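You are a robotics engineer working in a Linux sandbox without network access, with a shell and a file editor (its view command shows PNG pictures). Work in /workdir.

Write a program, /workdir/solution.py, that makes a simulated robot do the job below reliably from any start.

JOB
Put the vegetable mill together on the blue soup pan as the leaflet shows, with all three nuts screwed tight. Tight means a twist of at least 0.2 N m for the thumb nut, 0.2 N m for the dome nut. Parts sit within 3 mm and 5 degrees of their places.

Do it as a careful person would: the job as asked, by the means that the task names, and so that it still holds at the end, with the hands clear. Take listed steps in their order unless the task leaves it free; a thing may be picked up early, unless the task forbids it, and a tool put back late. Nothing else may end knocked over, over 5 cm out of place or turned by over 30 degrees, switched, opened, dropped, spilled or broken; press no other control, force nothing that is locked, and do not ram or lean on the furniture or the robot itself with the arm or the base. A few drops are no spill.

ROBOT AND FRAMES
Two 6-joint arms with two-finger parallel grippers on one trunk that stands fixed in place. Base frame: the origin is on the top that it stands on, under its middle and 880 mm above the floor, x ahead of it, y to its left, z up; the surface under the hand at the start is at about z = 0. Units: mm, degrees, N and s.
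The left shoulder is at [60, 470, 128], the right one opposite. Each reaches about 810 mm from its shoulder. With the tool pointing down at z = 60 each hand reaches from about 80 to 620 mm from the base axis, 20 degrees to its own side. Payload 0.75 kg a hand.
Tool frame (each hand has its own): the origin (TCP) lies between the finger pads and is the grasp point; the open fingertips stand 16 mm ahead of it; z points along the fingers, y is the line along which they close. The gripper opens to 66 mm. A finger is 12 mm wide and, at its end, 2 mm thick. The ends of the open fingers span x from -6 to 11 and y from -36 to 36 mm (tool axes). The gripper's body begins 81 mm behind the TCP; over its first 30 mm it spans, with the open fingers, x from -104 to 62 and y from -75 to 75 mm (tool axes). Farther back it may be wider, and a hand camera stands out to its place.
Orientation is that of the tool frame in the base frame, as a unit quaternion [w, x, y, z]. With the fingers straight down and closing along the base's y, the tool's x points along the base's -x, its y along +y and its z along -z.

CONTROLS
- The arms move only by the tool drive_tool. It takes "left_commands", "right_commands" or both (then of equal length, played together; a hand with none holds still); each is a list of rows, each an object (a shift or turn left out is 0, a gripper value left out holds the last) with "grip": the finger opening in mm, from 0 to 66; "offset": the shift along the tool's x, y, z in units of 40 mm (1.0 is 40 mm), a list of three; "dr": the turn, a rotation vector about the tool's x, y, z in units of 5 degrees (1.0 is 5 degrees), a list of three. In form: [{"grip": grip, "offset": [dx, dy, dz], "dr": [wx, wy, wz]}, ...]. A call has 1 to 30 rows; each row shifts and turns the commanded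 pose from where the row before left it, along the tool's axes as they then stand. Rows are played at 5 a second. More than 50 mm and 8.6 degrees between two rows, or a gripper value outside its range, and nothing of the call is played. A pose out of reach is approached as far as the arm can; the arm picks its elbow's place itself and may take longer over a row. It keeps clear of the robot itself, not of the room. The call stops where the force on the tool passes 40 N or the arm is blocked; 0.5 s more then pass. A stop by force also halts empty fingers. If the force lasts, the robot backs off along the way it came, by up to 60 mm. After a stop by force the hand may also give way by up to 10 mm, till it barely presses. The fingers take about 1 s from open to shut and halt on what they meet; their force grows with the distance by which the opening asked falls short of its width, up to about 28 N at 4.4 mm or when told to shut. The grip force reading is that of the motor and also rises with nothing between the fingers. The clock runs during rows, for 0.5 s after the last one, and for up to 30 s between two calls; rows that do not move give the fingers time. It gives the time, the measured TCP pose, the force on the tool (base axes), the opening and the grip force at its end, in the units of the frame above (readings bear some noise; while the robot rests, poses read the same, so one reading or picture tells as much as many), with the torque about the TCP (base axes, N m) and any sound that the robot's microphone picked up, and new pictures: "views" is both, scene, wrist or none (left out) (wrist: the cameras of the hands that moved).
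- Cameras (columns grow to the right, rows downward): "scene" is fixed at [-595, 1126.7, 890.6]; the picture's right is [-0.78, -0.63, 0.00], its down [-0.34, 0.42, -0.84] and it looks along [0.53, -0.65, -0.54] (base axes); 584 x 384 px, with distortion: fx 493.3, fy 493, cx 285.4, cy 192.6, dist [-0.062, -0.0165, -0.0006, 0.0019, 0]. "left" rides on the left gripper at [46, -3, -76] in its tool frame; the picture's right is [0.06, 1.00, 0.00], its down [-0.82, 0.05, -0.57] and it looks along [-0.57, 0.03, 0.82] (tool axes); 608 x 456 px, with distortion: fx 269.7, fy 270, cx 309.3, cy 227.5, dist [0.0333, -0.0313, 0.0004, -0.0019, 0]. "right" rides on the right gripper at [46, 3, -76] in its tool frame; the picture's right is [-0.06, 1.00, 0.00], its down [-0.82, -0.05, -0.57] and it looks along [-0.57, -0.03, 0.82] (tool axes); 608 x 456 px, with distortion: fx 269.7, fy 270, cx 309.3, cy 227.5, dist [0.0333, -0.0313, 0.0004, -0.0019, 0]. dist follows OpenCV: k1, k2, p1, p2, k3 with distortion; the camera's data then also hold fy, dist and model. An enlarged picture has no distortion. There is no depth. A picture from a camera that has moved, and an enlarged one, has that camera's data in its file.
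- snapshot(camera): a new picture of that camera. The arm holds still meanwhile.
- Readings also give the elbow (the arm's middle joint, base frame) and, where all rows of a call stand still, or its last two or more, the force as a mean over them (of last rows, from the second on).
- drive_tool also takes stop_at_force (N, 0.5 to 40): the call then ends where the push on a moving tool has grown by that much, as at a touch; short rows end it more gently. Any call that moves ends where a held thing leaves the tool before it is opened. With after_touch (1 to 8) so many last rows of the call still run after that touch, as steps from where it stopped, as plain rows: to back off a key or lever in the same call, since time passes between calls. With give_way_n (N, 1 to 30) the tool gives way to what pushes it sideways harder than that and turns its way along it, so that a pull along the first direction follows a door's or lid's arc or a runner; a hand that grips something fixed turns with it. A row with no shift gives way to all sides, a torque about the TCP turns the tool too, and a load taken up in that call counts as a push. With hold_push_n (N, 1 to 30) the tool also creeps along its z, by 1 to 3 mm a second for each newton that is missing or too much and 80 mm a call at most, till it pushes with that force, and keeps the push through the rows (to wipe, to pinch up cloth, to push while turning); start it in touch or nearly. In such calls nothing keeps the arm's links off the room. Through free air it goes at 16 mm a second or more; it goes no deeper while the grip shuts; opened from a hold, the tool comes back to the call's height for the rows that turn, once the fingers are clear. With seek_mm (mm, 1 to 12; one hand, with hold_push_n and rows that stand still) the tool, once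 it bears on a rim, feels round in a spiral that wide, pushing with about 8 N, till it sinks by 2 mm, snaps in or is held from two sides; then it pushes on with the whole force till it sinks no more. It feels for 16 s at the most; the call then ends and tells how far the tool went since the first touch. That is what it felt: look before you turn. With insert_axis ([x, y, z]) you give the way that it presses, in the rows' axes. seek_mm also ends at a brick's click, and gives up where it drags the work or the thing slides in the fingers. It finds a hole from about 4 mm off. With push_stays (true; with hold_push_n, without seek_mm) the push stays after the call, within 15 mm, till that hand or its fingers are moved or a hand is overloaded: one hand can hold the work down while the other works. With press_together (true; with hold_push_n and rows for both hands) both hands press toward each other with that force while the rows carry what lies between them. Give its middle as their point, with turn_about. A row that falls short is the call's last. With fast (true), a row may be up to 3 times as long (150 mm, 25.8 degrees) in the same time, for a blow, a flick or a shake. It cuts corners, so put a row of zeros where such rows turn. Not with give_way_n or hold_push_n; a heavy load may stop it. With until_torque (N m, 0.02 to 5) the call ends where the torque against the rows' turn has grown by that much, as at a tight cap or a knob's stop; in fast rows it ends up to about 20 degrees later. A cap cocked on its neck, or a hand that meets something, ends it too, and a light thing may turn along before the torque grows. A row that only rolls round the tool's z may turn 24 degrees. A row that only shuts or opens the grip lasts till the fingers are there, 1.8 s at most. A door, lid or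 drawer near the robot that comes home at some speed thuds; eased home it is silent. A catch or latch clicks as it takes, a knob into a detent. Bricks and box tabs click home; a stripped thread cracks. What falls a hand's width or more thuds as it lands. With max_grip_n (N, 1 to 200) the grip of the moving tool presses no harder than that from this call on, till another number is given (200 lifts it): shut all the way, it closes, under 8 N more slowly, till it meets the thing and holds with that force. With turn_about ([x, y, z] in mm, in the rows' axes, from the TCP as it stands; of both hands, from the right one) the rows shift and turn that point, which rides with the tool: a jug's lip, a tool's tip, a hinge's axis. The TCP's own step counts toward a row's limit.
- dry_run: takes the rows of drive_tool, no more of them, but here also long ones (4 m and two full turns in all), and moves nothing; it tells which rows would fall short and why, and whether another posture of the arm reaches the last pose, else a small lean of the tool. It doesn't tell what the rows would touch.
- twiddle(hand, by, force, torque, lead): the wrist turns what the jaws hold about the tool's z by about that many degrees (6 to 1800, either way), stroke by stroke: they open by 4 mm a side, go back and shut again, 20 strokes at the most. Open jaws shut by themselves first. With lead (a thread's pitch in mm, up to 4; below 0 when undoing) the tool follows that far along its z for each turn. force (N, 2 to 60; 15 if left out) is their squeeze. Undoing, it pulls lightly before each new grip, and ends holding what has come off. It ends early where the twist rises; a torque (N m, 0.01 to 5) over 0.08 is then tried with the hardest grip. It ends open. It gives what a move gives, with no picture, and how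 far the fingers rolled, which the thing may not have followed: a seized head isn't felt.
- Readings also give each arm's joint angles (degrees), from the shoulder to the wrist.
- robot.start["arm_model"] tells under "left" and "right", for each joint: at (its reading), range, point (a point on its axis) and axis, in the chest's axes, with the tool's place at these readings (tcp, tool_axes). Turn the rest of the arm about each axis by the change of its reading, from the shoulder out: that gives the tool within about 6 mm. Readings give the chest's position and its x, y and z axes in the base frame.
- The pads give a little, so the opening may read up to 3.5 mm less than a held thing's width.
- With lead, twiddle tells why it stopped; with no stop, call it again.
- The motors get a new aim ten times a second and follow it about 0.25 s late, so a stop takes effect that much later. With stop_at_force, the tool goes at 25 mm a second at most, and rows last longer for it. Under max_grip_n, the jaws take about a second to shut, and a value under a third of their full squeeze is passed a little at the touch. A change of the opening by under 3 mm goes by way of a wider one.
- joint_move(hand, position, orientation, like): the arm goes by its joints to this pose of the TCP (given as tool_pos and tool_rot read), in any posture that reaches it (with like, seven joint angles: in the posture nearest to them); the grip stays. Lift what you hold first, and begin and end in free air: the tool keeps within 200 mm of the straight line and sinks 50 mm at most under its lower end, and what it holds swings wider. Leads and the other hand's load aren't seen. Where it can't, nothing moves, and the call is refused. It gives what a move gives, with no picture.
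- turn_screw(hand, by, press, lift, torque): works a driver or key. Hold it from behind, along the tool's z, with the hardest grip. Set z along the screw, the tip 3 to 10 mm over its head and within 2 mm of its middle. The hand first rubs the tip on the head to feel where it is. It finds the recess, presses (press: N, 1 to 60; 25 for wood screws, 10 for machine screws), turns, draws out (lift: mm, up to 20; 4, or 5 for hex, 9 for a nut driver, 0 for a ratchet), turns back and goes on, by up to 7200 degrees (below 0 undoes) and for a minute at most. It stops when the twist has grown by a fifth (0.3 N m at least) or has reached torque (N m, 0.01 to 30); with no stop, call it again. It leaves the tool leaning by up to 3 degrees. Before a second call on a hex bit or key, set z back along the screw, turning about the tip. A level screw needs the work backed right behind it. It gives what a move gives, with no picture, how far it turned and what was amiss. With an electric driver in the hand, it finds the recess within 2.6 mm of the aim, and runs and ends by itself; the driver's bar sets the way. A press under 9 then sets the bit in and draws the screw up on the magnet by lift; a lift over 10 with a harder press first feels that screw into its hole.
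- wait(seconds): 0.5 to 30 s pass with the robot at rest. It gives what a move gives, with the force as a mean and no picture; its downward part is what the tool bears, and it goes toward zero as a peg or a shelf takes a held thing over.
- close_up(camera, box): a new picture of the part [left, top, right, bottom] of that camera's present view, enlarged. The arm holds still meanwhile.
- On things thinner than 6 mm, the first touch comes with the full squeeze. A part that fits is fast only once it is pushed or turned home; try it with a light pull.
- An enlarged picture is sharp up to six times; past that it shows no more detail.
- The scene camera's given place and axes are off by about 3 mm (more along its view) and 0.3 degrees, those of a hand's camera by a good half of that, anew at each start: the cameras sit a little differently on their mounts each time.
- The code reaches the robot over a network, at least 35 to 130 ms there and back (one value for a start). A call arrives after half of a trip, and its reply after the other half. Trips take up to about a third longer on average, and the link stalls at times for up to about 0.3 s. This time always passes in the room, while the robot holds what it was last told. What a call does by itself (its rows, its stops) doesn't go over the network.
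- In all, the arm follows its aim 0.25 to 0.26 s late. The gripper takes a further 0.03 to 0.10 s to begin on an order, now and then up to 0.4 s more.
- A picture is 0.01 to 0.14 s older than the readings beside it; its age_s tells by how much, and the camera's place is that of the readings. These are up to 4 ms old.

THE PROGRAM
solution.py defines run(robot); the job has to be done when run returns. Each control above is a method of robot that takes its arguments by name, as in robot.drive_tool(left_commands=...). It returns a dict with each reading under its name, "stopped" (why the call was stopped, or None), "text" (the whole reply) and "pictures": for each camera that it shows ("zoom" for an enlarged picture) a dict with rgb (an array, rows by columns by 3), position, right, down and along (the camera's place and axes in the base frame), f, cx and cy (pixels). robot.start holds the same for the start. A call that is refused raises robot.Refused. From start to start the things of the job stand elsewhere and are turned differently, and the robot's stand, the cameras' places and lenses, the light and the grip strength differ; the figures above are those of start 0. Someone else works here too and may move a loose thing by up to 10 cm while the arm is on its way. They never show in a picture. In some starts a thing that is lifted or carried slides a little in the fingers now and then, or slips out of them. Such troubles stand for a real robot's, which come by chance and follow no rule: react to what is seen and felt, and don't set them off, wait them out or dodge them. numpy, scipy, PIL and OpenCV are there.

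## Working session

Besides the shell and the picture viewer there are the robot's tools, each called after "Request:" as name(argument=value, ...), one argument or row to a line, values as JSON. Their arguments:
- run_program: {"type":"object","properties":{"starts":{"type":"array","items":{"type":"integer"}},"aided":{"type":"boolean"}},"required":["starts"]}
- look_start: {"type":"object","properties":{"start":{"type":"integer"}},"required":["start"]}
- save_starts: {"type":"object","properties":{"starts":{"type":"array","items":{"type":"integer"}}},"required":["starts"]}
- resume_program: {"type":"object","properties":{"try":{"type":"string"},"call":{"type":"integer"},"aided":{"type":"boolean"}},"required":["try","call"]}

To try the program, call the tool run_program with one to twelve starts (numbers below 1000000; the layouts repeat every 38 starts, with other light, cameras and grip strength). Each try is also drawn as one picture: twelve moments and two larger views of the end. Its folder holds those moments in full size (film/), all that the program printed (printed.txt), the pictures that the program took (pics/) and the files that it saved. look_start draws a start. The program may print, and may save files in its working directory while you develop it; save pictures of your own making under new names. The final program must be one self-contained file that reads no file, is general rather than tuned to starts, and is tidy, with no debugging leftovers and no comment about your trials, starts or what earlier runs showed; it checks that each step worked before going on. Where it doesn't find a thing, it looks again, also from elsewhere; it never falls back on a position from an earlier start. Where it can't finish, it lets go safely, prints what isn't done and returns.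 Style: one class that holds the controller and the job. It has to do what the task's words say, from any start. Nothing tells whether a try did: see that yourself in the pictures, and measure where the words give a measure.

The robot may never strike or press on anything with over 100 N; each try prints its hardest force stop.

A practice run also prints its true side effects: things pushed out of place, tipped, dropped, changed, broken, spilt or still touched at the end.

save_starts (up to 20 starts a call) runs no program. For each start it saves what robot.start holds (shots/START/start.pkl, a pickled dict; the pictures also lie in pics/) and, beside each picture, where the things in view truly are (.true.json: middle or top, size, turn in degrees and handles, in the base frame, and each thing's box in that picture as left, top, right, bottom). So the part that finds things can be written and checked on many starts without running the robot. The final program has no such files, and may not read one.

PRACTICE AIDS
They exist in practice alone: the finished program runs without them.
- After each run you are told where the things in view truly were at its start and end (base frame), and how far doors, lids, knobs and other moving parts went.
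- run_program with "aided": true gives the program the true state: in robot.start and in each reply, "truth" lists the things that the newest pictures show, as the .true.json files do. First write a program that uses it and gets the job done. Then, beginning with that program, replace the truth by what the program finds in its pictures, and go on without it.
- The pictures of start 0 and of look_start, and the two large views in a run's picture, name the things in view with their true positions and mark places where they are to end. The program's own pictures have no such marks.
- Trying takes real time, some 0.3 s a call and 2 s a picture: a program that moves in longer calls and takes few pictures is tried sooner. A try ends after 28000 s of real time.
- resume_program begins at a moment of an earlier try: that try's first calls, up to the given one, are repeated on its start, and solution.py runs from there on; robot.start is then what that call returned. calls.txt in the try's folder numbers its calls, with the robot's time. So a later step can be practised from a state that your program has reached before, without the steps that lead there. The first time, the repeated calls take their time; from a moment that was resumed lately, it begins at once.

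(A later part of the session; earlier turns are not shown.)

```bash
cd /workdir && wc -l src/* && cat src/g_job.py
```

```text
  157 src/a_geometry.py
  169 src/b_shapes.py
   98 src/c2_parts.py
  232 src/c_vision.py
  251 src/d_control.py
  260 src/e_looking.py
  263 src/f_planning.py
  362 src/g_job.py
 1792 total
    # ------------------------------------------------------------ handling

    def expect(self, hand, *names, closely=None):
        """Look, and give up the step if one of these things is not where it should be."""
        for name in self.look(hand, *names, closely=closely):
            if self.is_bare(name) and not self.holder(name) and not self.is_fixed(name):
                self.forget(name)
            raise RuntimeError(f'the {name} is not where it was')

    def reach(self, hand, name, aim, opening):
        """Bring the open fingers to the pose that aim tells, looking at the thing on the way."""
        arm, planned = self.arms[hand], aim()
        self.withdraw(hand)
        self.grip(hand, opening)
        self.travel(hand, backed(planned, 50))
        for back in (22, 7, 0):
            self.expect(hand, name)
            change = gap(planned, aim())
            if norm(change[:3]) > 15 or deg(norm(change[3:])) > 20:
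                raise RuntimeError(f'the {name} has moved')
            if not back:
                self.fit(arm.view, hand)
            arm.way_out, arm.wide = 45 - back, opening
            self.glide(hand, backed(aim(), back))
        self.settle(hand, aim())

    def close_on(self, hand, name, width):
        self.grip(hand, 0)
        if not self.has(hand, width):
            raise RuntimeError(f'the fingers missed the {name}')

    def has(self, hand, width):
        return max(width / 3, width - 4) < self.arms[hand].opening < width + 4

    def pick(self, hand, name, grasp):
        """Take a part. A round one may turn out to have another yaw than was thought; gives the difference."""
        part, lever, yaw = PARTS[name], norm(grasp[:3, 3]), yaw_of(self.pose(name))

        def turn():
            return upright(yaw=(yaw_of(self.pose(name)) - yaw) * (len(LOOKS[name].yaws) == 1))

        def aim():
            return self.pose(name) @ inv(turn()) @ grasp

        self.reach(hand, name, aim, part.opening)
        if self.under_tips(aim()) < 2:
            self.sink(hand, aim())
        self.close_on(hand, name, part.width)
        self.put(name, hand, self.pose(name), spread(1 + lever / 40, 1 + lever / 40, 2, 2))
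        self.withdraw(hand)
        self.expect(hand, name)
        return turn()

    def sink(self, hand, goal):
        """Lower the tool to a pose and a little beyond, until something bears it; then ease off."""
        tool, short = self.tool(hand), 0
        while (drop := min(2.5, tool[2, 3] - short - goal[2, 3] + 2)) > .5 and short < 3.2:
            miss = goal[:2, 3] - tool[:2, 3]
            miss *= norm(miss) > .6
            self.glide(hand, frame(tool[:3, 3] + (*(.5 * miss), -drop), goal[:3, :3]))
            before, tool = tool, self.tool(hand)
            short = .85 * short + drop - (before[2, 3] - tool[2, 3])
            goal = frame((*(-.25 * miss), 0)) @ goal
        if short > 1:
            self.nudge(hand, (0, 0, short))

    def place(self, name, base, seat):
        """Lower a held part onto its seat, given in the frame of its base or of the counter, and let go of it there."""
        hand, (entry, rest) = self.holder(name), (PARTS[name].entry, PARTS[name].rest) if base else (6, 0)
        arm, names = self.arms[hand], [name, 'bowl' if base == 'disc' else base] if base else [name]
        aside = frame((*self.rng.normal(size=2) * min(1, .3 * self.setbacks), 0))

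        def above(height):
            return aside @ lifted(self.pose(base) @ seat, height) @ self.pose_in(name, hand)

        broad = name in ('bowl', 'disc', 'paddle')
        heights = (70, 28, 8, 2) if broad and base else (28, 8, 2)
        self.travel(hand, above(entry + heights[0]))
        for height in heights[1:]:
            self.loosen(name, spread(.3, .3, .5, .5))
            self.expect(hand, *names, closely=self.pose(name)[:3, 3] if base and not broad and height == 2 else None)
            self.settle(hand, above(entry + height), .6 if height == 2 and base else 1 + height / 10)
        self.sink(hand, above(rest if base else -6))
        arm.way_out = max(20, above(entry + 20)[2, 3] - self.tool(hand)[2, 3])
        self.touched(name, base)
        self.expect(hand, name)
        miss, firm = gap(seat, self.pose_in(base, name)), PARTS[name].firm if base else LOOKS[name].rest
        if base and miss[2] > rest + min(5 + entry / 25, (entry - rest) / 2):
            raise RuntimeError(f'the {name} does not go home')
        self.grip(hand, arm.wide)
        seat = seat @ upright(*miss[:2], miss[2] if rest else 0, deg(miss[5]))
        self.put(name, base, self.pose(base) @ seat, spread(1.5, *firm, 2))
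        self.touched(base)
        arm.way_out = 45
        self.withdraw(hand)
        self.expect(hand, name)

    def touched(self, *names):
        """Things that were touched may have shifted a little, and so may all that bears them."""
        doubts = {'pan': (.15, 0, 0, .1), 'bowl': (.7, 0, 0, .5), 'disc': (.3, 0, 0, 0), 'paddle': (.3, .1, .7, 4)}
        for name in {each for name in names for each in self.bearers(name)} - set(SHOULDER):
            self.loosen(name, spread(*doubts.get(name, (.5, .7, 1, 1))))

    def off_seat(self, name):
        """The nearest seat of a part, and the step from there to where it is."""
        part = PARTS[name]
        misses = [(seat, gap(seat, self.pose_in(part.on, name))) for seat in part.seats]
        return min(misses, key=lambda entry: norm(entry[1][:2]) + abs(deg(entry[1][5])))

    def seated(self, name):
        part, miss = PARTS[name], self.off_seat(name)[1]
        offs = norm(miss[:2]), deg(norm(miss[3:5])), abs(deg(miss[5]))
        return -3 < miss[2] < part.rest + 2.5 and all(off < most for off, most in zip(offs, part.play))

    def slide(self, name, goal, by, grasps, width, opening):
        """Shift a thing, gripped by this part of it, to a pose on what bears it, without lifting it."""
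        base = self.things[name].on
        _, hand, grasp, _ = self.best_way(by, [(0, self.pose(base) @ goal @ self.pose_in(name, by))], grasps, opening, 10)
        if hand is None:
            raise RuntimeError(f'no hand can shift the {name}')
        self.reach(hand, by, lambda: self.pose(by) @ grasp, opening)
        self.close_on(hand, by, width)
        for _ in range(4):
            self.loosen(name, spread(1.5, 0, 0, 1.5))
            self.expect(hand, name)
            before, move = self.tool(hand), level(self.pose(base) @ goal) @ inv(level(self.pose(name)))
            miss = gap(goal, self.pose_in(base, name))
            if norm(miss[:2]) < .7 and abs(deg(miss[5])) < .7 or base is None and norm(miss[:2]) < 3:
                break
            self.glide(hand, move @ before, 4)
            self.moved(name, level(self.tool(hand) @ inv(before) @ self.pose(name)) @ inv(level(self.pose(name))))
        self.touched(name)
        self.withdraw(hand)
        self.expect(hand, name)

    # ------------------------------------------------------------ nuts and crank

    def round_nut(self, hand, name):
        """The pose of the tool at the start of a stroke."""
        return plumb(hand, carry(self.pose(name), (0, 0, 19.5)), -STROKE)

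    def screw(self, hand, name):
        """Run a nut down, stroke by stroke. A nut may bind before it is tight, so it has to bear more than the twist
        asked for in several grips."""
        arm, log, watched = self.arms[hand], self.nuts[name], ('bowl', 'crank')[:1 + (name == 'dome')]
        others = self.pose(watched[-1])
        self.reach(hand, name, lambda: self.round_nut(hand, name), 38)
        for _ in range(20):
            self.keep_post(OTHER[hand])
            self.close_on(hand, name, PARTS[name].width)
            start = deg(arm.joints[5])
            if log.snug:
                self.tighten(hand, log)
            else:
                self.run_down(hand, log, press=7 * (name == 'dome'))
            self.grip(hand, 38)
            self.turned(name, deg(arm.joints[5]) - start, 10, lead=1)
            self.touched(*watched)
            self.loosen('bowl', spread(1, 0, 0, 4) * log.snug)
            self.roll(hand, -STROKE - self.wrist_angle(hand))
            self.expect(hand, name, *watched)
            miss = self.off_seat(name)[1]
            if not self.is_fixed(name) and (norm(miss[:2]) > 5 or miss[2] > 12):
                self.done.remove(name)
                raise RuntimeError(f'the {name} has left its thread')
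            tight = sum(peak > .8 * TIGHT for peak in log.peaks) >= GRIPS and sorted(log.peaks)[-2] > TIGHT
            if tight and (miss[2] < 2.5 or len(log.idle) > 5):
                return
            if tight or norm(self.off_seat('bowl')[1][:2]) > 5 or abs(deg(gap(others, self.pose(watched[-1]))[5])) > 25:
                break
            self.settle(hand, self.round_nut(hand, name), 1)
        raise RuntimeError(f'the {name} does not go down')

    def run_down(self, hand, log, press):
        """One stroke with a loose nut. Pressed down, the paddle stays put instead of turning in the crank's play."""
        self.bear_down(hand, press)
        log.snug = self.roll(hand, STROKE - self.wrist_angle(hand), 11.5, until_torque=.12)
        if not log.snug:
            log.idle.append(self.arms[hand].twist)
            self.bear_down(hand, -press)

    def tighten(self, hand, log):
        """Turn a snug nut on in small steps, until it holds or the fingers slip; note the most twist beyond friction."""
        arm, peak = self.arms[hand], 0
        self.bear_down(hand, 3)
        opening = arm.opening
        for _ in range(12):
            self.roll(hand, 4, rest=2)
            peak = max(peak, arm.twist - np.median(log.idle))
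            if peak > 1.9 * TIGHT or abs(arm.opening - opening) > .8:
                break
        self.bear_down(hand, -3)
        log.peaks.append(peak)
        log.snug = peak > .09

    def spin(self, yaw, within):
        """Turn the crank to this yaw in the bowl by its dome nut: clockwise, so that the nut only gets tighter."""
        for _ in range(12):
            angle = (yaw_of(self.pose_in('bowl', 'crank')) - yaw + within) % 360 - within
            if angle < within:
                return
            hand, angle = self.turner(self.pose('dome')[:3, 3])[1], min(angle - 8 * (angle > 20), 2 * STROKE)
            self.reach(hand, 'dome', lambda: self.round_nut(hand, 'dome'), 38)
            self.close_on(hand, 'dome', PARTS['dome'].width)
            self.roll(hand, angle, 8, until_torque=.25)
            self.turned('paddle', angle, 5)
            self.touched('dome')
            self.withdraw(hand)
            self.expect(hand, 'crank')
        raise RuntimeError('the crank does not turn')

    def hold_crank(self):
        """Set the second hand's fingers on either side of the knob, so that the paddle cannot turn with the nut."""
        def options(yaws):
            return self.knob_hold(self.pose('paddle')[:3, 3], yaws, self.obstacles('crank'))

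        least, _, yaw, _ = options(range(0, 360, 10))
        if options([yaw_of(self.pose('crank'))])[0] > least + 3:
            self.spin(yaw - yaw_of(self.pose('bowl')), 6)
        cost, hand, _, grasp = options([yaw_of(self.pose('crank'))])
        if cost == np.inf:
            raise RuntimeError('no hand reaches the knob')

        def aim():
            return upright(*self.pose('paddle')[:3, 3], yaw_of(self.pose('crank'))) @ grasp

        self.reach(hand, 'crank', aim, 56)
        self.arms[hand].post = aim()
        self.keep_post(hand)
        self.grip(hand, 27)

    # ------------------------------------------------------------ the steps of the job

    def get_bearings(self):
        for hand, arm in self.arms.items():
            self.follow(hand, through([arm.joints, raised(hand, arm.joints, 325)], 40))
        self.find(*LOOKS)
        self.need('board', 'pan', 'bowl')

    def bring_pan_near(self):
        """Draw the empty pan a little way if the hands could not do all the work where it stands."""
        self.need('pan')
        pan = self.pose('pan')
        self.pan_home = pan[:3, 3] if self.pan_home is None else self.pan_home
        goals = [pan] + [frame(self.pan_home + rz(rad(way))[:, 0] * distance, pan[:3, :3])
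                         for distance in (15, 30, 43) for way in range(0, 360, 20)]
        _, goal = cheapest([(min(self.ease_of(goal @ seat) for seat in PARTS['bowl'].seats)
                             + (goal is not pan) * 4 + norm(goal[:3, 3] - pan[:3, 3]) / 20, goal)
                            for goal, room in zip(goals, self.room_at('pan', goals)) if room > 7 or goal is pan])
        if goal is not pan:
            way = np.arctan2(*gap(pan, goal)[1::-1])
            sides = {angle: 3 * abs(np.sin(rad(angle) - way)) - np.cos(rad(angle) - way) + 1
                     for angle in range(0, 360, 10) if abs(wrapped(angle, 180)) >= 30}
            self.slide('pan', goal, 'pan', on_wall(85, 80, 0, sides), 4.5, 34)

    def install(self, name):
        """Bring a part to its seat; where one hand cannot, by way of a free place on the counter."""
        part = PARTS[name]
        for _ in range(8):
            self.need(name, part.on)
            if self.seated(name) and not self.holder(name):
                if self.things[name].on is None:
                    self.put(name, part.on, self.pose(name), spread(1, 1, 1, 1))
                self.done += [name] * (name not in self.done)
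                return
            hand, grasp, base, seat = self.next_move(name)
            if not self.holder(name):
                seat = seat @ self.pick(hand, name, grasp)
            self.place(name, base, seat)
        raise RuntimeError(f'the {name} does not stay on its seat')

    def fasten(self, name):
        if name not in self.done:
            self.install(name)
        if norm(self.off_seat('bowl')[1][:2]) > 4:
            self.centre_bowl()
        if name == 'dome':
            self.hold_crank()
        self.screw(self.turner(self.pose(name)[:3, 3])[1], name)
        self.free_hands()

    def align_crank(self):
        """The crank has some play on the paddle's square; share that between the two."""
        self.spin(np.clip(deg(self.off_seat('crank')[1][5]) / 2, -2.5, 2.5), 1.5)

    def fit_crank(self):
        """The paddle turns freely, so see first how its square stands."""
        if 'crank' not in self.done and not self.holder('crank'):
            self.loosen('paddle', spread(.3, .1, .7, 20))
            self.inspect('paddle', dots(range(20, 56, 5), 0, 26), dots(0, range(-55, -19, 5), 18))
        self.install('crank')

    def centre_bowl(self):
        """See from the sides how the bowl sits on the pan, and shift it by its bar until it sits true."""
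        for tolerance in np.arange(1.4, 2.3, .2):
            self.inspect('pan', circle(86, 6, 40), circle(88, 45, 40), dots((-115, 115), range(-15, 16, 10), 69), views=3)
            seat, miss = self.off_seat('bowl')
            if norm(miss[:2]) < tolerance and abs(deg(miss[5])) < 1.5 * tolerance:
                return
            self.slide('bowl', seat, 'bar', BESIDE_HUB, PARTS['bar'].width, PARTS['bar'].opening)
        raise RuntimeError('the bowl does not sit true on the pan')

    def free_hands(self):
        """Draw both hands out of the work; a part that has left the fingers has to be found anew."""
        for hand, arm in sorted(self.arms.items(), key=lambda entry: entry[1].post is not None):
            load = self.load(hand)
            if load and not self.has(hand, PARTS[load].width):
                self.forget(load)
            self.withdraw(hand)

    def attempt(self, action, *arguments):
        for self.setbacks in range(8):
            try:
                self.free_hands()
                return action(*arguments)
            except RuntimeError as trouble:
                print(f'Setback: {trouble}.')
        raise RuntimeError('too many setbacks')

    def steps(self):
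        return [('look round', self.get_bearings), ('bring the pan within reach', self.bring_pan_near),
                *[(f'put the {name} in place', self.install, name) for name in ('bowl', 'disc', 'paddle', 'spring', 'bar')],
                *[(f'screw thumb {name} tight', self.fasten, name) for name in NUTS],
                ('put the crank in place', self.fit_crank), ('screw the dome nut tight', self.fasten, 'dome'),
                ('turn the crank along the bar', self.align_crank), ('centre the bowl', self.centre_bowl)]

    def set_down(self, hand, name):
        """Lower a part where it is until something bears it, and let go."""
        if self.setbacks < 4:
            self.sink(hand, lifted(self.tool(hand), -5 - self.cloud(name)[:, 2].min()))
        self.grip(hand, PARTS[name].opening)
        self.put(name, None, self.pose(name), spread(3, 3, 3, 3))
        self.arms[hand].way_out = 45

    def leave(self):
        """Put down whatever is still held, and take both hands away."""
        for hand in SHOULDER:
            if name := self.load(hand):
                seat = self.best_way(name, self.free_places(name, [hand]), (), PARTS[name].opening, 10)[3]
                if seat is not None and self.setbacks < 2:
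                    self.place(name, None, seat)
                else:
                    self.set_down(hand, name)
        for hand in sorted(SHOULDER, key=lambda hand: self.arms[hand].parked):
            self.park(hand)

    def work(self):
        steps = self.steps()
        try:
            while steps:
                self.attempt(*steps[0][1:])
                steps.pop(0)
        except RuntimeError:
            print('Not done: ' + '; '.join(step[0] for step in steps) + '.')
        try:
            self.attempt(self.leave)
        except RuntimeError:
            print('Not done: take the hands away.')


def run(robot):
    Mill(robot).work()
```

```bash
cd /workdir && cat src/c2_parts.py src/d_control.py
```

```text
# ---------------------------------------------------------------- the leaflet's steps, grasps and surroundings

def pinches(height, x=0, yaws=range(0, 360, 15), cost=0):
    """Grasps with the fingertips at this point of a part, from above or leaning, each with its cost."""
    return [(cost + abs(lean) / 20, frame((x, 0, height + abs(lean) / 9), rz(rad(yaw)) @ ry(rad(lean))) @ backed(DOWN, 9))
            for yaw in yaws for lean in (0, 15, -15, 30, -30)]


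def on_wall(radius, z, slope, costs):
    """Grasps of a round wall of that slope; costs tells where around it."""
    return [(cost, upright(yaw=angle) @ frame((radius, 0, z), ry(rad(slope)) @ rz(side * np.pi / 2)) @ DOWN)
            for angle, cost in costs.items() for side in BOTH]


def plumb(hand, point, roll):
    """The tool pointing down at a point, with its last joint at that angle."""
    return upright(*point, deg(np.arctan2(*(point - SHOULDER[hand])[1::-1])) - roll) @ DOWN


def part(on, height, grasps, width, opening, entry, period=15, rest=0, places=(0,), play=(3, 5, 5), firm=(1.5, 2)):
    """A step of the leaflet. The part's seats lie on another part, at that height and every period degrees round.
    It begins to engage at entry above them and slides down to rest; play (mm, tilt, yaw) is how far off it may sit,
    and firm (mm, tilt) how well the seat fixes its height and tilt."""
    return SimpleNamespace(on=on, seats=[upright(x, 0, height, yaw) for x in places for yaw in range(0, 360, period)],
                           grasps=grasps, width=width, opening=opening, entry=entry, rest=rest, firm=firm,
                           play=(*play[:2], max(play[2], 8 * (period == 15))))


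BOWL_SIDES = {-65: 0, -115: 0, -45: 2, -135: 2, 90: 4, 70: 5, 110: 5, 45: 7, 135: 7}
PARTS = {
    'bowl': part('pan', 73, on_wall(86.4, 52.8, 30.4, BOWL_SIDES), 2.5, 30, 14, period=180, play=(4, 3, 4), firm=(.15, .1)),
    'disc': part('bowl', 3, pinches(12), 21, 40, 10, play=(3, 3, 0), firm=(.2, .2)),
    'paddle': part('disc', 5, pinches(61), 10, 36, 14, firm=(.3, 2)),
    'spring': part('paddle', 25, pinches(28), 18, 40, 75, play=(4, 8, 0), firm=(.3, 3)),
    'bar': part('bowl', 74, pinches(3.5, yaws=(0, 180)) + pinches(7.5, yaws=(0, 180), cost=3), 25, 46, 34, period=180, firm=(.4, .3)),
    **{name: part('bowl', 82, pinches(12.5), 25, 44, 12, rest=7, places=(STUD, -STUD), play=(3, 12, 0)) for name in NUTS},
    'crank': part('paddle', 77.5, pinches(10, 17, (0, 180)) + pinches(33, KNOB, cost=8), 20.5, 42, 23, period=360, play=(3, 11, 15)),
    'dome': part('paddle', 88.5, pinches(12.5), 25, 44, 12, rest=7, play=(3, 12, 0)),
}
BESIDE_HUB = pinches(4, 50, (0, 180)) + pinches(4, -50, (0, 180))
# The tool reaching in from the side, with a finger on either side of the crank's knob; from the paddle's foot.
STRADDLES = [((skew / 15) ** 2 + (12 - dip) / 8,
              frame((KNOB, 0, 110), rz(rad(180 + skew)) @ ry(rad(dip - 90))) @ backed(DOWN, 3) @ upright(yaw=180))
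             for skew in (0, 12, -12, 24, -24) for dip in (12, 4)]
STROKE, GRIPS, TIGHT = 160, 5, .2

# Things to keep clear of: the robot's own mast and arm bases and, from the board's middle, the room that is left
# to the appliances behind it and at the counter's end.
ROBOT = np.vstack([circle(48, z) for z in (10, 35, 60)] + [circle(30, z, 10) for z in (85, 110)]
                  + [circle(20, z, 8, x=-.33 * (z - 85)) for z in range(130, 560, 25)]
                  + [circle(100, z, 24) + (*shoulder[:2], 0) for shoulder in SHOULDER.values() for z in (10, 60)])
APPLIANCES = np.vstack([dots(185, range(-500, 800, 25), z) for z in (20, 50, 80, 110)]
                       + [dots((215, 255), range(-20, 190, 20), z) for z in (140, 170, 200, 225)]
                       + [dots(range(-20, 140, 25), 835, z) for z in range(60, 340, 30)])
ALL_WAYS = np.array([way / norm(way) for way in np.array(list(np.ndindex(3, 3, 3))) - 1. if way.any()])


def within_reach(hand, tool):
    wrist = to_wrist(hand, tool)
    return frame(wrist * (min(1, 603 / norm(wrist)) - 1)) @ tool


def clearance(hand, tool, blocks, cloud, keen=1):
    """The room between an arm and a cloud of points. Room at the fingers counts keen times."""
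    near = carry(inv(tool), cloud[norm(cloud - tool[:3, 3], axis=1) < 330])
    rooms = [(near @ block[:, :3].T - block[:, 3]).max(1).min(initial=99) * (keen if i < 2 else 1)
             for i, block in enumerate(blocks)]
    elbow, high = elbow_at(hand, inverse(hand, tool)), cloud[cloud[:, 2] > 100]
    for end, radius in ((backed(tool, HAND_LENGTH)[:3, 3], 36), (SHOULDER[hand], 45)):
        along = np.clip((high - elbow) @ (end - elbow) / norm(end - elbow) ** 2, 0, 1)
        rooms.append(norm(high - elbow - np.outer(along, end - elbow), axis=1).min() - radius)
    return min(rooms)


def way_round(start, finish, free, draw):
    """A chain of postures from start to finish, found by growing trees of free ways from both toward drawn ones."""
    def grow(tree, target):
        way = min(tree, key=lambda way: norm((way[-1] - target) * LEVERS))
        tree.append(way + list(takewhile(free, through([way[-1], target], 20)))[-1:])
        return tree[-1]

    trees = [[start]], [[finish]]
    for turn in range(400):
        one = grow(trees[turn % 2], draw())
        other = grow(trees[1 - turn % 2], one[-1])
        if np.allclose(one[-1], other[-1]):
            rest, chain = through((one + other[::-1])[::1 - 2 * (turn % 2)], 40), [start]
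            while rest:
                far = next((i for i in range(len(rest) - 1, 0, -1) if all(map(free, through([chain[-1], rest[i]], 20)))), 0)
                chain, rest = chain + [rest[far]], rest[far + 1:]
            return chain
    return None


def cheapest(options):
    return min(options, key=lambda option: option[0])


# ---------------------------------------------------------------- the robot

# An arm's unknown errors: joint zeros, the place and tilt of its base, sag under its weight, play that changes
# as it moves, and the place and tilt of its camera.
PLAY = rad([.08, .1, .1, .15, .15, .15])
ARM_ERRORS = np.r_[[.04] * 6, [6] * 3, [.004] * 3, [.008] * 4, PLAY, [1.7] * 3, [.003] * 3]
USUAL_SAG = rad([0, .15, .5, .2])
FITS, FITS_WELL = .45, .6


class Mill:
    """The controller and the job. Whatever goes wrong in a step raises RuntimeError, and the step is tried anew."""

    def __init__(self, robot):
        self.robot, self.rng = robot, np.random.default_rng(0)
        self.things, self.lost, self.hints, self.done, self.setbacks, self.pan_home = {}, {}, {}, [], 0, None
        self.nuts = {name: SimpleNamespace(snug=False, idle=[.06], peaks=[]) for name in (*NUTS, 'dome')}
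        sizes = {**{hand: len(ARM_ERRORS) for hand in SHOULDER}, **{name: 6 for name in SHAPES}}
        self.slots = dict(zip(sizes, np.split(np.arange(sum(sizes.values())), np.cumsum(list(sizes.values())))))
        self.state = np.zeros(sum(sizes.values()))
        self.covariance = np.zeros((len(self.state),) * 2)
        self.arms = {}
        for hand in SHOULDER:
            tool, slots, picture = read_pose(robot.start, hand), self.slots[hand], robot.start['pictures'][hand]
            self.arms[hand] = SimpleNamespace(
                command=tool, joints=inverse(hand, tool), lag=np.zeros(6), in_step=True, parked=False, post=None,
                way_out=0, wide=66, views=0, view=view_of(picture, hand, 66), mount=inv(tool) @ camera_pose(picture))
            self.state[slots[12:16]], self.covariance[slots, slots] = USUAL_SAG, ARM_ERRORS ** 2
        self.take_readings(robot.start)

    # ------------------------------------------------------------ driving the soft joints

    def call(self, control, **arguments):
        try:
            reply = getattr(self.robot, control)(**arguments)
        except self.robot.Refused as refusal:
            raise RuntimeError(f'{control} was refused') from refusal
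        if 'left_tool_pos' in reply:
            self.take_readings(reply)
        return reply

    def take_readings(self, reply):
        for hand, arm in self.arms.items():
            tool = read_pose(reply, hand)
            self.note_joints(hand, inverse(hand, tool))
            force, torque = np.array(reply[hand + '_contact_force']), np.array(reply[hand + '_torque'])
            wrench = np.r_[force / 1000, torque - np.cross(tool[:3, 2] * HAND_LENGTH, force / 1000)]
            arm.felt_lag = np.clip(-jacobian(hand, arm.joints).T @ wrench / JOINT_STIFFNESS, -JOINT_STICTION, JOINT_STICTION)
            arm.opening, arm.twist = reply[hand + '_opening'], -torque @ tool[:3, 2]

    def drive(self, hand, rows, **options):
        """Play rows. Tells whether the stop that was asked for came; any other stop is a trouble."""
        arm = self.arms[hand]
        for first in range(0, len(rows), 30):
            reply = self.call('drive_tool', **{hand + '_commands': rows[first:first + 30]}, **options)
            if reply['stopped'] or 'out of reach' in reply['text']:
                arm.command, arm.lag, arm.in_step = forward(hand, arm.joints), arm.felt_lag, False
                if 'torque grew' in str(reply['stopped']):
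                    return True
                raise RuntimeError(reply['stopped'] or f'the {hand} hand fell short')
        return False

    def command(self, hand, path, **options):
        """Lead the commanded pose through these postures, keeping book of how far each joint trails it."""
        arm, rows = self.arms[hand], []
        last, lag, before = inverse(hand, arm.command), arm.lag, arm.joints
        sag = last - before - lag
        for joints in np.clip(path, JOINT_MIN, JOINT_MAX):
            whole = gap(arm.command, forward(hand, joints))
            count = int(np.ceil(max(1e-6, norm(whole[:3]) / 44, deg(norm(whole[3:])) / 7.5)))
            for posture in np.linspace(last, joints, count + 1)[1:]:
                change, arm.command = gap(arm.command, forward(hand, posture)), forward(hand, posture)
                rows.append({'offset': (change[:3] / 40).tolist(), 'dr': (deg(change[3:]) / 5).tolist()})
            lag, last = np.clip(lag + joints - last, -JOINT_STICTION, JOINT_STICTION), joints
        self.drive(hand, rows, **options)
        stuck = np.clip(last - sag - arm.joints, -JOINT_STICTION, JOINT_STICTION)
        arm.lag = np.where(np.abs(arm.joints - before) > rad(.3), lag, stuck)

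    def follow(self, hand, path, **options):
        """Make the joints themselves pass these postures: the command runs ahead of them by sag and stiction."""
        arm, commands = self.arms[hand], []
        lag, aim = arm.lag, arm.joints
        sag = inverse(hand, arm.command) - aim - lag
        for joints in path:
            way = np.sign(joints - aim) * (np.abs(joints - aim) > rad(.04))
            lag = np.where(way, way * np.maximum(lag * way, .85 * JOINT_STICTION), lag)
            aim = np.where(way, joints, aim)
            commands.append(aim + sag + lag)
        arm.parked = False
        self.command(hand, commands, **options)

    def glide(self, hand, tool, pace=12, **options):
        """Go straight to a true pose of the tool."""
        start = forward(hand, self.arms[hand].joints)
        change = gap(start, within_reach(hand, self.reading_for(hand, tool)))
        count = int(max(1, np.ceil(norm(change[:3]) / pace), np.ceil(deg(norm(change[3:])) / 4)))
        path = [inverse(hand, start @ step(change * share)) for share in np.linspace(0, 1, count + 1)[1:]]
        if np.abs(np.diff([self.arms[hand].joints, *path], axis=0)).max() > 1:
            raise RuntimeError(f'the {hand} wrist would flip')
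        self.follow(hand, path, **options)

    def settle(self, hand, tool, within=.7):
        """The joints stick and slip, so each move ends a little off; try again, asking a little less each time."""
        for most in within * np.linspace(1, 2.2, 7):
            now = self.tool(hand)
            miss = now[:3, 3] - tool[:3, 3]
            if norm(miss[:2]) < most and abs(miss[2]) < min(2 * most, within + 1) and deg(norm(gap(now, tool)[3:])) < most:
                break
            self.glide(hand, tool)

    def keep_post(self, hand):
        """Bring a waiting hand back if it has crept away, and take the pull off its joints."""
        arm = self.arms[hand]
        if arm.post is not None:
            if norm(gap(self.tool(hand), arm.post)[:3]) > 3:
                self.glide(hand, arm.post)
            self.command(hand, [inverse(hand, arm.command) - arm.lag])

    def nudge(self, hand, shift):
        """Shift the command alone: in touch, this presses or eases."""
        joints = inverse(hand, self.arms[hand].command)
        self.command(hand, [joints + np.linalg.solve(jacobian(hand, joints), np.r_[shift, 0, 0, 0])])

    def bear_down(self, hand, force):
        """Shift the command so that the tool, held fast, presses down with that much more force."""
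        arm = self.arms[hand]
        if force:
            give = jacobian(hand, arm.joints)[2] / 1000 * force / JOINT_STIFFNESS
            self.command(hand, [inverse(hand, arm.command) - give])

    def roll(self, hand, angle, pace=22, rest=0, **options):
        """Turn the last joint alone by that many degrees; clockwise, seen from the wrist, above 0."""
        arm, count = self.arms[hand], max(1, int(np.ceil(abs(angle) / pace)))
        arm.command = arm.command @ upright(yaw=angle)
        return self.drive(hand, [{'dr': [0, 0, float(angle / count / 5)]}] * count + [{}] * rest, **options)

    def wrist_angle(self, hand):
        return deg(inverse(hand, self.arms[hand].command)[5])

    def grip(self, hand, opening):
        self.drive(hand, [{'grip': opening}, {}])

    def bring_in_step(self, hand):
        """After a stop the commanded pose is known only roughly; a move by the joints sets it anew."""
        arm = self.arms[hand]
        if not arm.in_step:
            turn = np.roll(Rotation.from_matrix(arm.command[:3, :3]).as_quat(), 1)
            self.call('joint_move', hand=hand, position=arm.command[:3, 3].tolist(), orientation=turn.tolist())
            arm.lag, arm.in_step = arm.felt_lag, True

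    # ------------------------------------------------------------ where everything is

    def note_joints(self, hand, joints):
        """A moving arm forgets its play, and a resting one creeps on toward its command."""
        arm, slots = self.arms[hand], self.slots[hand][16:22]
        way = np.abs(joints - arm.joints).sum()
        kept = np.exp(-way / .6 - min(.08, 8 * way))
        self.state[slots] *= kept
        self.covariance[slots] *= kept
        self.covariance[:, slots] *= kept
        self.covariance[slots, slots] += (1 - kept ** 2) * PLAY ** 2
        arm.lag = np.clip(arm.lag + arm.joints - joints, -JOINT_STICTION, JOINT_STICTION)
        arm.joints, arm.levers = joints, jacobian(hand, joints)[2, 1:5]

    def tool(self, hand, joints=None, state=None):
        """The true pose of the tool at a reading of the joints."""
        arm, errors = self.arms[hand], (self.state if state is None else state)[self.slots[hand]]
        levers = arm.levers if joints is None else jacobian(hand, joints)[2, 1:5]
        joints = (arm.joints if joints is None else joints) + errors[:6] + errors[16:22]
        joints[1:5] -= errors[12:16] * levers / [500, 300, 200, 200]
        return frame(SHOULDER[hand]) @ step(errors[6:12]) @ frame(-SHOULDER[hand]) @ forward(hand, joints)

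    def reading_for(self, hand, tool):
        reading = tool
        for _ in range(5):
            reading = reading @ inv(self.tool(hand, inverse(hand, reading))) @ tool
        return reading

    def eye(self, hand, state=None):
        state = self.state if state is None else state
        return self.tool(hand, state=state) @ self.arms[hand].mount @ step(state[self.slots[hand][22:]])

    def pose(self, name, state=None):
        state = self.state if state is None else state
        if name is None:
            return np.eye(4)
        if name in SHOULDER:
            return self.tool(name, state=state)
        thing = self.things[name]
        return self.pose(thing.on, state) @ thing.pose @ step(state[self.slots[name]])

    def pose_in(self, base, name):
        return inv(self.pose(base)) @ self.pose(name)

    def bearers(self, name):
        """The thing, what it rides on, and so on."""
        return [] if name is None else [name] if name in SHOULDER else [name] + self.bearers(self.things[name].on)

    def holder(self, name):
        return self.things[name].on if name in self.things and self.things[name].on in SHOULDER else None

    def put(self, name, on, pose, doubt):
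        """Enter a thing anew, at this pose in the base frame, as riding on a part, on a hand or on nothing."""
        slots = self.slots[name]
        self.things[name] = SimpleNamespace(on=on, pose=inv(self.pose(on)) @ pose)
        self.state[slots] = self.covariance[slots] = self.covariance[:, slots] = 0
        self.loosen(name, doubt)

    def loosen(self, name, doubt):
        self.covariance[self.slots[name], self.slots[name]] += doubt ** 2

    def moved(self, name, change):
        """Note that a thing was moved by this change, given in the base frame."""
        thing = self.things[name]
        base = self.pose(thing.on)
        self.things[name] = SimpleNamespace(on=thing.on, pose=inv(base) @ change @ base @ thing.pose)

    def turned(self, name, angle, doubt, lead=0):
        """Note that a part was turned clockwise by about that angle."""
        pose = self.pose(name)
        self.moved(name, pose @ upright(z=-lead * angle / 360, yaw=-angle) @ inv(pose))
        self.loosen(name, spread(.3, .5, .5, doubt))

    def forget(self, name):
        self.lost[name], self.hints[name] = self.pose(name), self.pose(name)[:3, 3]
        self.done = [each for each in self.done if each != name]
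        del self.things[name]

    def beliefs(self):
        return self.state.copy(), self.covariance.copy(), dict(self.things)

    def believe(self, beliefs):
        self.state, self.covariance, self.things = map(copy.copy, beliefs)

    def sighting(self, hand, name):
        """The thing's pose in the camera's axes, and how that changes with the filter's state."""
        def seen(state):
            return inv(self.eye(hand, state)) @ self.pose(name, state)
        pose, slopes = seen(self.state), np.zeros((6, len(self.state)))
        for slot in np.unique(np.concatenate([self.slots[each] for each in self.bearers(name) + [hand]])):
            change = inv(pose) @ seen(self.state + 1e-5 * (np.arange(len(self.state)) == slot))
            slopes[:, slot] = 1e5 * np.r_[change[:3, 3], change[2, 1], change[0, 2], change[1, 0]]
        return pose, slopes

    def learn(self, slopes, information, vector):
        shared = self.covariance @ slopes.T
        gain = shared @ inv(np.eye(6) + information @ slopes @ shared)
        self.state = self.state + gain @ vector
        covariance = self.covariance - gain @ information @ shared.T
        self.covariance = (covariance + covariance.T) / 2
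```

```bash
cd /workdir && cat src/e_looking.py
```

```text
    # ------------------------------------------------------------ looking

    def picture(self, hand, at=None, times=3):
        """A view of that hand's camera; with a point, an enlarged one around it."""
        arm = self.arms[hand]
        if at is None:
            picture = self.call('snapshot', camera=hand)['pictures'][hand]
        else:
            half = arm.view.size / 2 / times
            middle = np.clip(pixels(arm.view, carry(inv(self.eye(hand)), at)), half, arm.view.size - half)
            corners = np.r_[middle - half, middle + half].astype(int).tolist()
            picture = self.call('close_up', camera=hand, box=corners)['pictures']['zoom']
        self.note_joints(hand, inverse(hand, camera_pose(picture) @ inv(arm.mount)))
        view = view_of(picture, hand, arm.opening)
        if at is None:
            arm.view = view
        return view

    def outline(self, view, name):
        """A function that gives the visible part of a thing's outline for its pose in the camera's axes."""
        hand, model = view.hand, SHAPES.get(name, view.fingers)
        others = [(inv(self.pose(other)) @ self.eye(hand) if hand in self.bearers(other) else None,
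                   self.pose_in(other, name), SHAPES.get(other, view.fingers))
                  for other in [*self.things, hand] if other != name]

        def visible(pose):
            eye = inv(pose)[:3, 3]
            samples = np.vstack([model.edges] + [flanks(eye, *tube) for tube in model.tubes])
            samples = samples[in_picture(view, carry(pose, samples[:, :3]))]
            if name != hand:
                samples = samples[~hidden(samples[:, :3], eye, model)]
            for camera, relative, other in others:
                relative = relative if camera is None else camera @ pose
                samples = samples[~hidden(carry(relative, samples[:, :3]), carry(relative, eye), other)]
            return samples
        return visible

    def in_sight(self, view, name):
        return len(self.outline(view, name)(inv(self.eye(view.hand)) @ self.pose(name)))

    def fit(self, view, name, least=10):
        """Fit a thing's outline and learn from it if it fits. Gives the share of the outline that does."""
        before = self.beliefs()
        for last in (False, True):
            pose, slopes = self.sighting(view.hand, name)
            sight = pose[:3, 3] @ pose[:3, :3] / norm(pose[:3, 3])
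            blur = max(0, norm(pose[:3, 3]) - 130) * .003
            scatter = np.diag(spread(.12 + blur, .12 + blur, .05, .1) ** 2)
            scatter[:3, :3] += np.outer(sight, sight) * (2 * blur) ** 2
            fit = fit_outline(view, pose, slopes @ self.covariance @ slopes.T + scatter, self.outline(view, name), self.rng)
            quality = fit.quality if fit and fit.count >= least and fit.surprise < 5 else 0
            if quality < FITS:
                self.believe(before)
                break
            final = last or fit.width < 6
            share = inv(np.eye(6) + fit.information @ scatter) * (1 if final else .02)
            self.learn(slopes, share @ fit.information, share @ fit.vector)
            if final:
                break
        view.fits[name] = quality
        return quality

    def track(self, view, name):
        """Fit a thing that may have shifted, ever more loosely until it fits well; coils half fit in many ways."""
        before, best = self.beliefs(), (0, 0, None)
        firm = PARTS[name].firm if name in self.done else LOOKS[name].rest if self.things[name].on is None else (1.5, 2)
        slacks, enough = ((0, 0, 0, .7, .7, .7, .7, 2), .82) if name == 'spring' else ((0, 1, 3), FITS_WELL)
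        for slack in slacks:
            self.loosen(name, slack * spread(2, *np.minimum(firm, (1.5, 2)), 3))
            quality = self.fit(view, name)
            best = max(best, (quality - .04 * slack, quality, self.beliefs()), key=lambda entry: entry[0])
            self.believe(before)
            if quality >= enough:
                break
        if best[1] >= FITS:
            self.believe(best[2])
        view.fits[name] = best[1]
        return best[1] >= FITS

    def find_turn(self, view, name, pace, *riders):
        """See how a part has turned, with those that ride on it."""
        before, best = self.beliefs(), (FITS, self.beliefs())
        for angle in range(0, 360, pace):
            self.turned(name, angle, pace / 2)
            quality = np.mean([self.fit(view, each, 25) for each in (*riders, name)])
            best = max(best, (quality, self.beliefs()), key=lambda option: option[0])
            self.believe(before)
            if riders and angle == 0 and quality > 1.15 * FITS_WELL:
                break
        self.believe(best[1])

    def look(self, hand, *names, closely=None):
        """Take a picture and learn from all that it shows. Gives those of the named things that it does not show."""
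        view = self.picture(hand)
        if 'crank' in names and 'crank' in self.done:
            self.loosen('crank', spread(.5, .5, 3, 1))
            self.find_turn(view, 'paddle', 15, 'crank')
        if 'spring' in names and self.is_loose('spring'):
            self.find_turn(view, 'spring', 30)
        counts = {name: self.in_sight(view, name) for name in self.things if name in names or name not in self.covered()}
        found = {}
        for name in sorted(counts, key=lambda name: -counts[name] * (1 if name in names else 2)):
            if name in names:
                found[name] = self.track(view, name)
            elif counts[name] >= 25:
                self.fit(view, name, 25)
        for name, count in counts.items():
            if self.is_loose(name) and view.fits.get(name, 1) < FITS and count > len(SHAPES[name].edges) / 3:
                found[name] = self.spot(view, name)
        if closely is not None:
            view = self.picture(hand, closely, 2.2)
            for name in names:
                found[name] = self.track(view, name) or found.get(name)
        return [name for name in names if not found.get(name) and counts[name] >= 20]

    def is_bare(self, name):
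        return all(thing.on != name for thing in self.things.values())

    def is_loose(self, name):
        return name in SPOTTED and self.things[name].on is None and self.is_bare(name)

    def is_fixed(self, name):
        """Whether a part is on the mill for good; a nut is once it has run some turns down its thread."""
        return name in self.done and (name not in self.nuts or len(self.nuts[name].idle) > 3)

    def covered(self):
        return [name for name, cover in (('disc', 'paddle'), ('spring', 'bar')) if cover in self.done]

    def in_colour(self, view):
        if view.colours is None:
            view.colours = colour_maps(view, self.clear_of_fingers(view))
        return view

    def agreement(self, view, name):
        """How well the colours suit a thing where it is thought to be: its worst cue, from -1 to 1."""
        eye, colours, cues = self.eye(view.hand), self.in_colour(view).colours, []
        for colour, *sets in LOOKS[name].cues:
            means = []
            for sign, points in ((sign, carry(self.pose(name), each)) for sign, each in zip(BOTH, sets) if len(each)):
                shown = in_picture(view, carry(inv(eye), points)) & ~self.screened(points, eye[:3, 3], [name, 'board'])
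                columns, rows = np.rint(pixels(view, carry(inv(eye), points[shown]))).astype(int).T
                weight = colours['any'][rows, columns].sum()
                means.append(sign * colours[colour][rows, columns].sum() / max(weight, .6 * len(points)))
            cues.append(np.mean(means))
        return min(cues)

    def clear_of_fingers(self, view):
        """The picture's mask: 1 where the fingers leave the view free."""
        rows, columns = np.mgrid[0:view.size[1]:4, 0:view.size[0]:4]
        matrix = np.r_[np.c_[np.diag(view.focal), view.centre], [[0, 0, 1]]]
        rays = cv2.undistortPoints(np.c_[columns.ravel(), rows.ravel()].astype('f4')[:, None], matrix, np.array(view.lens))
        mount = self.arms[view.hand].mount
        free = ~hidden(carry(mount, 200 * np.c_[rays[:, 0], np.ones(rows.size)]), mount[:3, 3], view.fingers)
        return cv2.resize(cv2.erode(free.reshape(rows.shape).astype('f4'), np.ones((3, 3))), tuple(view.size))

    def screened(self, points, eye, but=()):
        """Which points other things hide from the eye."""
        result = np.zeros(len(points), bool)
        for name in self.things:
            if name not in but:
                inward = inv(self.pose(name))
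                result |= hidden(carry(inward, points), carry(inward, eye), SHAPES[name])
        return result

    def footing(self, point):
        """The height of what bears a thing at this point, and the doubt about that."""
        if 'board' not in self.things:
            return 4.5, 5
        outside = (np.abs(carry(inv(self.pose('board')), point)[:2]) - [137.5, 125]).max()
        return (4.5, 5) if abs(outside) < 12 else (0, 0) if outside > 0 else (9, 0)

    def on_counter(self, points):
        """Which points lie in the work area, between the counter's edge and the appliances behind the board."""
        back = self.pose('board')[0, 3] + 145 if 'board' in self.things else 520
        return (points[..., 0] > -50) & (points[..., 0] < back) & (np.abs(points[..., 1] - 170) < 640)

    def try_place(self, view, name, pose, doubt):
        """See whether a thing that is sought stands at about this pose."""
        before = self.beliefs()
        self.put(name, None, pose, doubt)
        if self.fit(view, name, 25) < FITS_WELL or self.agreement(view, name) < -.08:
            self.believe(before)

    def spot(self, view, name):
        """Search a view for a thing by its colours and prove it by its outline."""
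        hand, look, eye = view.hand, LOOKS[name], self.eye(view.hand)
        middle = np.array([0, 0, SHAPES[name].cloud[:, 2].mean()])
        floor = 0 if look.size >= 60 and name != 'bar' else 5
        twins = [self.pose(other)[:3, 3] for other in self.things if other != name and LOOKS[other] is look]
        options = [(score, pose) for score, pose in proposals(self.in_colour(view), eye, look, floor)
                   if self.on_counter(pose[:3, 3])
                   and all(norm(pose[:2, 3] - point[:2]) > 20 for point in twins)
                   and (look.size >= 60 or not self.screened(carry(pose, [middle + (0, 0, 4)]), eye[:3, 3], [name])[0])]
        before, best, close_up = self.beliefs(), (0, None), None
        for score, pose in options[:3]:
            if look.size < 30 and close_up is None:
                close_up = self.picture(hand, carry(pose, middle + (30 * (name == 'crank'), 0, 0)), 3 + (name != 'crank'))
            self.anchor(hand, name, pose, middle, floor == 5)
            quality = self.fit(close_up or view, name, len(SHAPES[name].edges) / 3.5)
            agreement = self.agreement(view, name)
            if quality >= .5 and agreement + quality - FITS_WELL >= look.agrees and quality + agreement / 3 > best[0]:
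                best = quality + agreement / 3, self.beliefs()
            elif quality >= FITS_WELL:
                self.hints[name] = pose[:3, 3]
            self.believe(before)
        if best[1]:
            self.believe(best[1])
            view.fits[name] = best[0]
        return best[1] is not None

    def anchor(self, hand, name, pose, middle, stand):
        """Tie a thing to the line of sight on which it was spotted. It is entered anew if it was not expected there."""
        look, eye = LOOKS[name], self.eye(hand)[:3, 3]
        height, doubt = self.footing(pose[:3, 3]) if stand else (pose[2, 3], 0)
        sight = carry(pose, middle) - eye
        pose = frame(sight * (height - pose[2, 3]) / sight[2]) @ pose
        for anew in (name not in self.things, True):
            if anew:
                self.put(name, self.things[name].on if name in self.things else None, pose,
                         spread(60, np.hypot(look.rest[0], doubt), look.rest[1], 30 if len(look.yaws) > 1 else 8))
            known = self.pose(name)
            yaw = wrapped(yaw_of(pose) - yaw_of(known), look.period) if len(look.yaws) > 1 else 0
            across = np.eye(3) - np.outer(sight, sight) / (sight @ sight)
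            lever = np.c_[known[:3, :3], known[:3, :3] @ np.cross(np.eye(3), middle).T]
            information = lever.T @ across @ lever / (2.5 + look.size / 25) ** 2
            information[5, 5] += (len(look.yaws) > 1) / rad(look.period / len(look.yaws) / 2 + 2) ** 2
            miss = np.r_[(pose[:3, 3] - known[:3, 3]) @ known[:3, :3], 0, 0, rad(yaw)]
            slopes = self.sighting(hand, name)[1]
            doubts = slopes @ self.covariance @ slopes.T
            if anew or miss @ information @ inv(np.eye(6) + doubts @ information) @ miss < 16:
                return self.learn(slopes, information, information @ miss)

    def vague(self, hand, name):
        """Whether the camera knows too little of where to expect a thing to trust its outline alone."""
        slopes = self.sighting(hand, name)[1][:3]
        return np.trace(slopes @ self.covariance @ slopes.T) > 15 ** 2

    def beside_board(self):
        """Where the search for the leaflet begins: to the right of the board, facing it."""
        return upright(*self.pose('board')[:2, 3] - (107, 366), 0, -90)

    def survey(self, hand):
        """Take a picture, tie the arm to the known things in it, then spot the others."""
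        arm, view = self.arms[hand], self.picture(hand)
        for name in [name for name in LOOKS if name in self.things and name not in self.covered()]:
            if not self.holder(name) and self.in_sight(view, name) >= 25:
                vague = self.vague(hand, name)
                if (vague or self.fit(view, name, 25) < FITS) and self.is_loose(name) and not (vague and name in NUTS):
                    self.spot(view, name)
        for name in [name for name in SPOTTED if name not in self.things]:
            if name == 'board' and not arm.views and max(view.fits.values(), default=0) < FITS:
                continue
            if name not in NUTS or not any(self.vague(hand, nut) for nut in NUTS if nut in self.things):
                if not self.spot(view, name) and name in self.lost:
                    self.try_place(view, name, self.lost[name], spread(3, 2, 3, 5))
        if 'board' in self.things and 'leaflet' not in self.things:
            self.hints['leaflet'] = self.beside_board()[:3, 3]
            self.try_place(view, 'leaflet', self.beside_board(), np.r_[10, 18, 1, rad([.5, .5, 4.5])])
        arm.views += max(view.fits.values(), default=0) >= FITS_WELL
```

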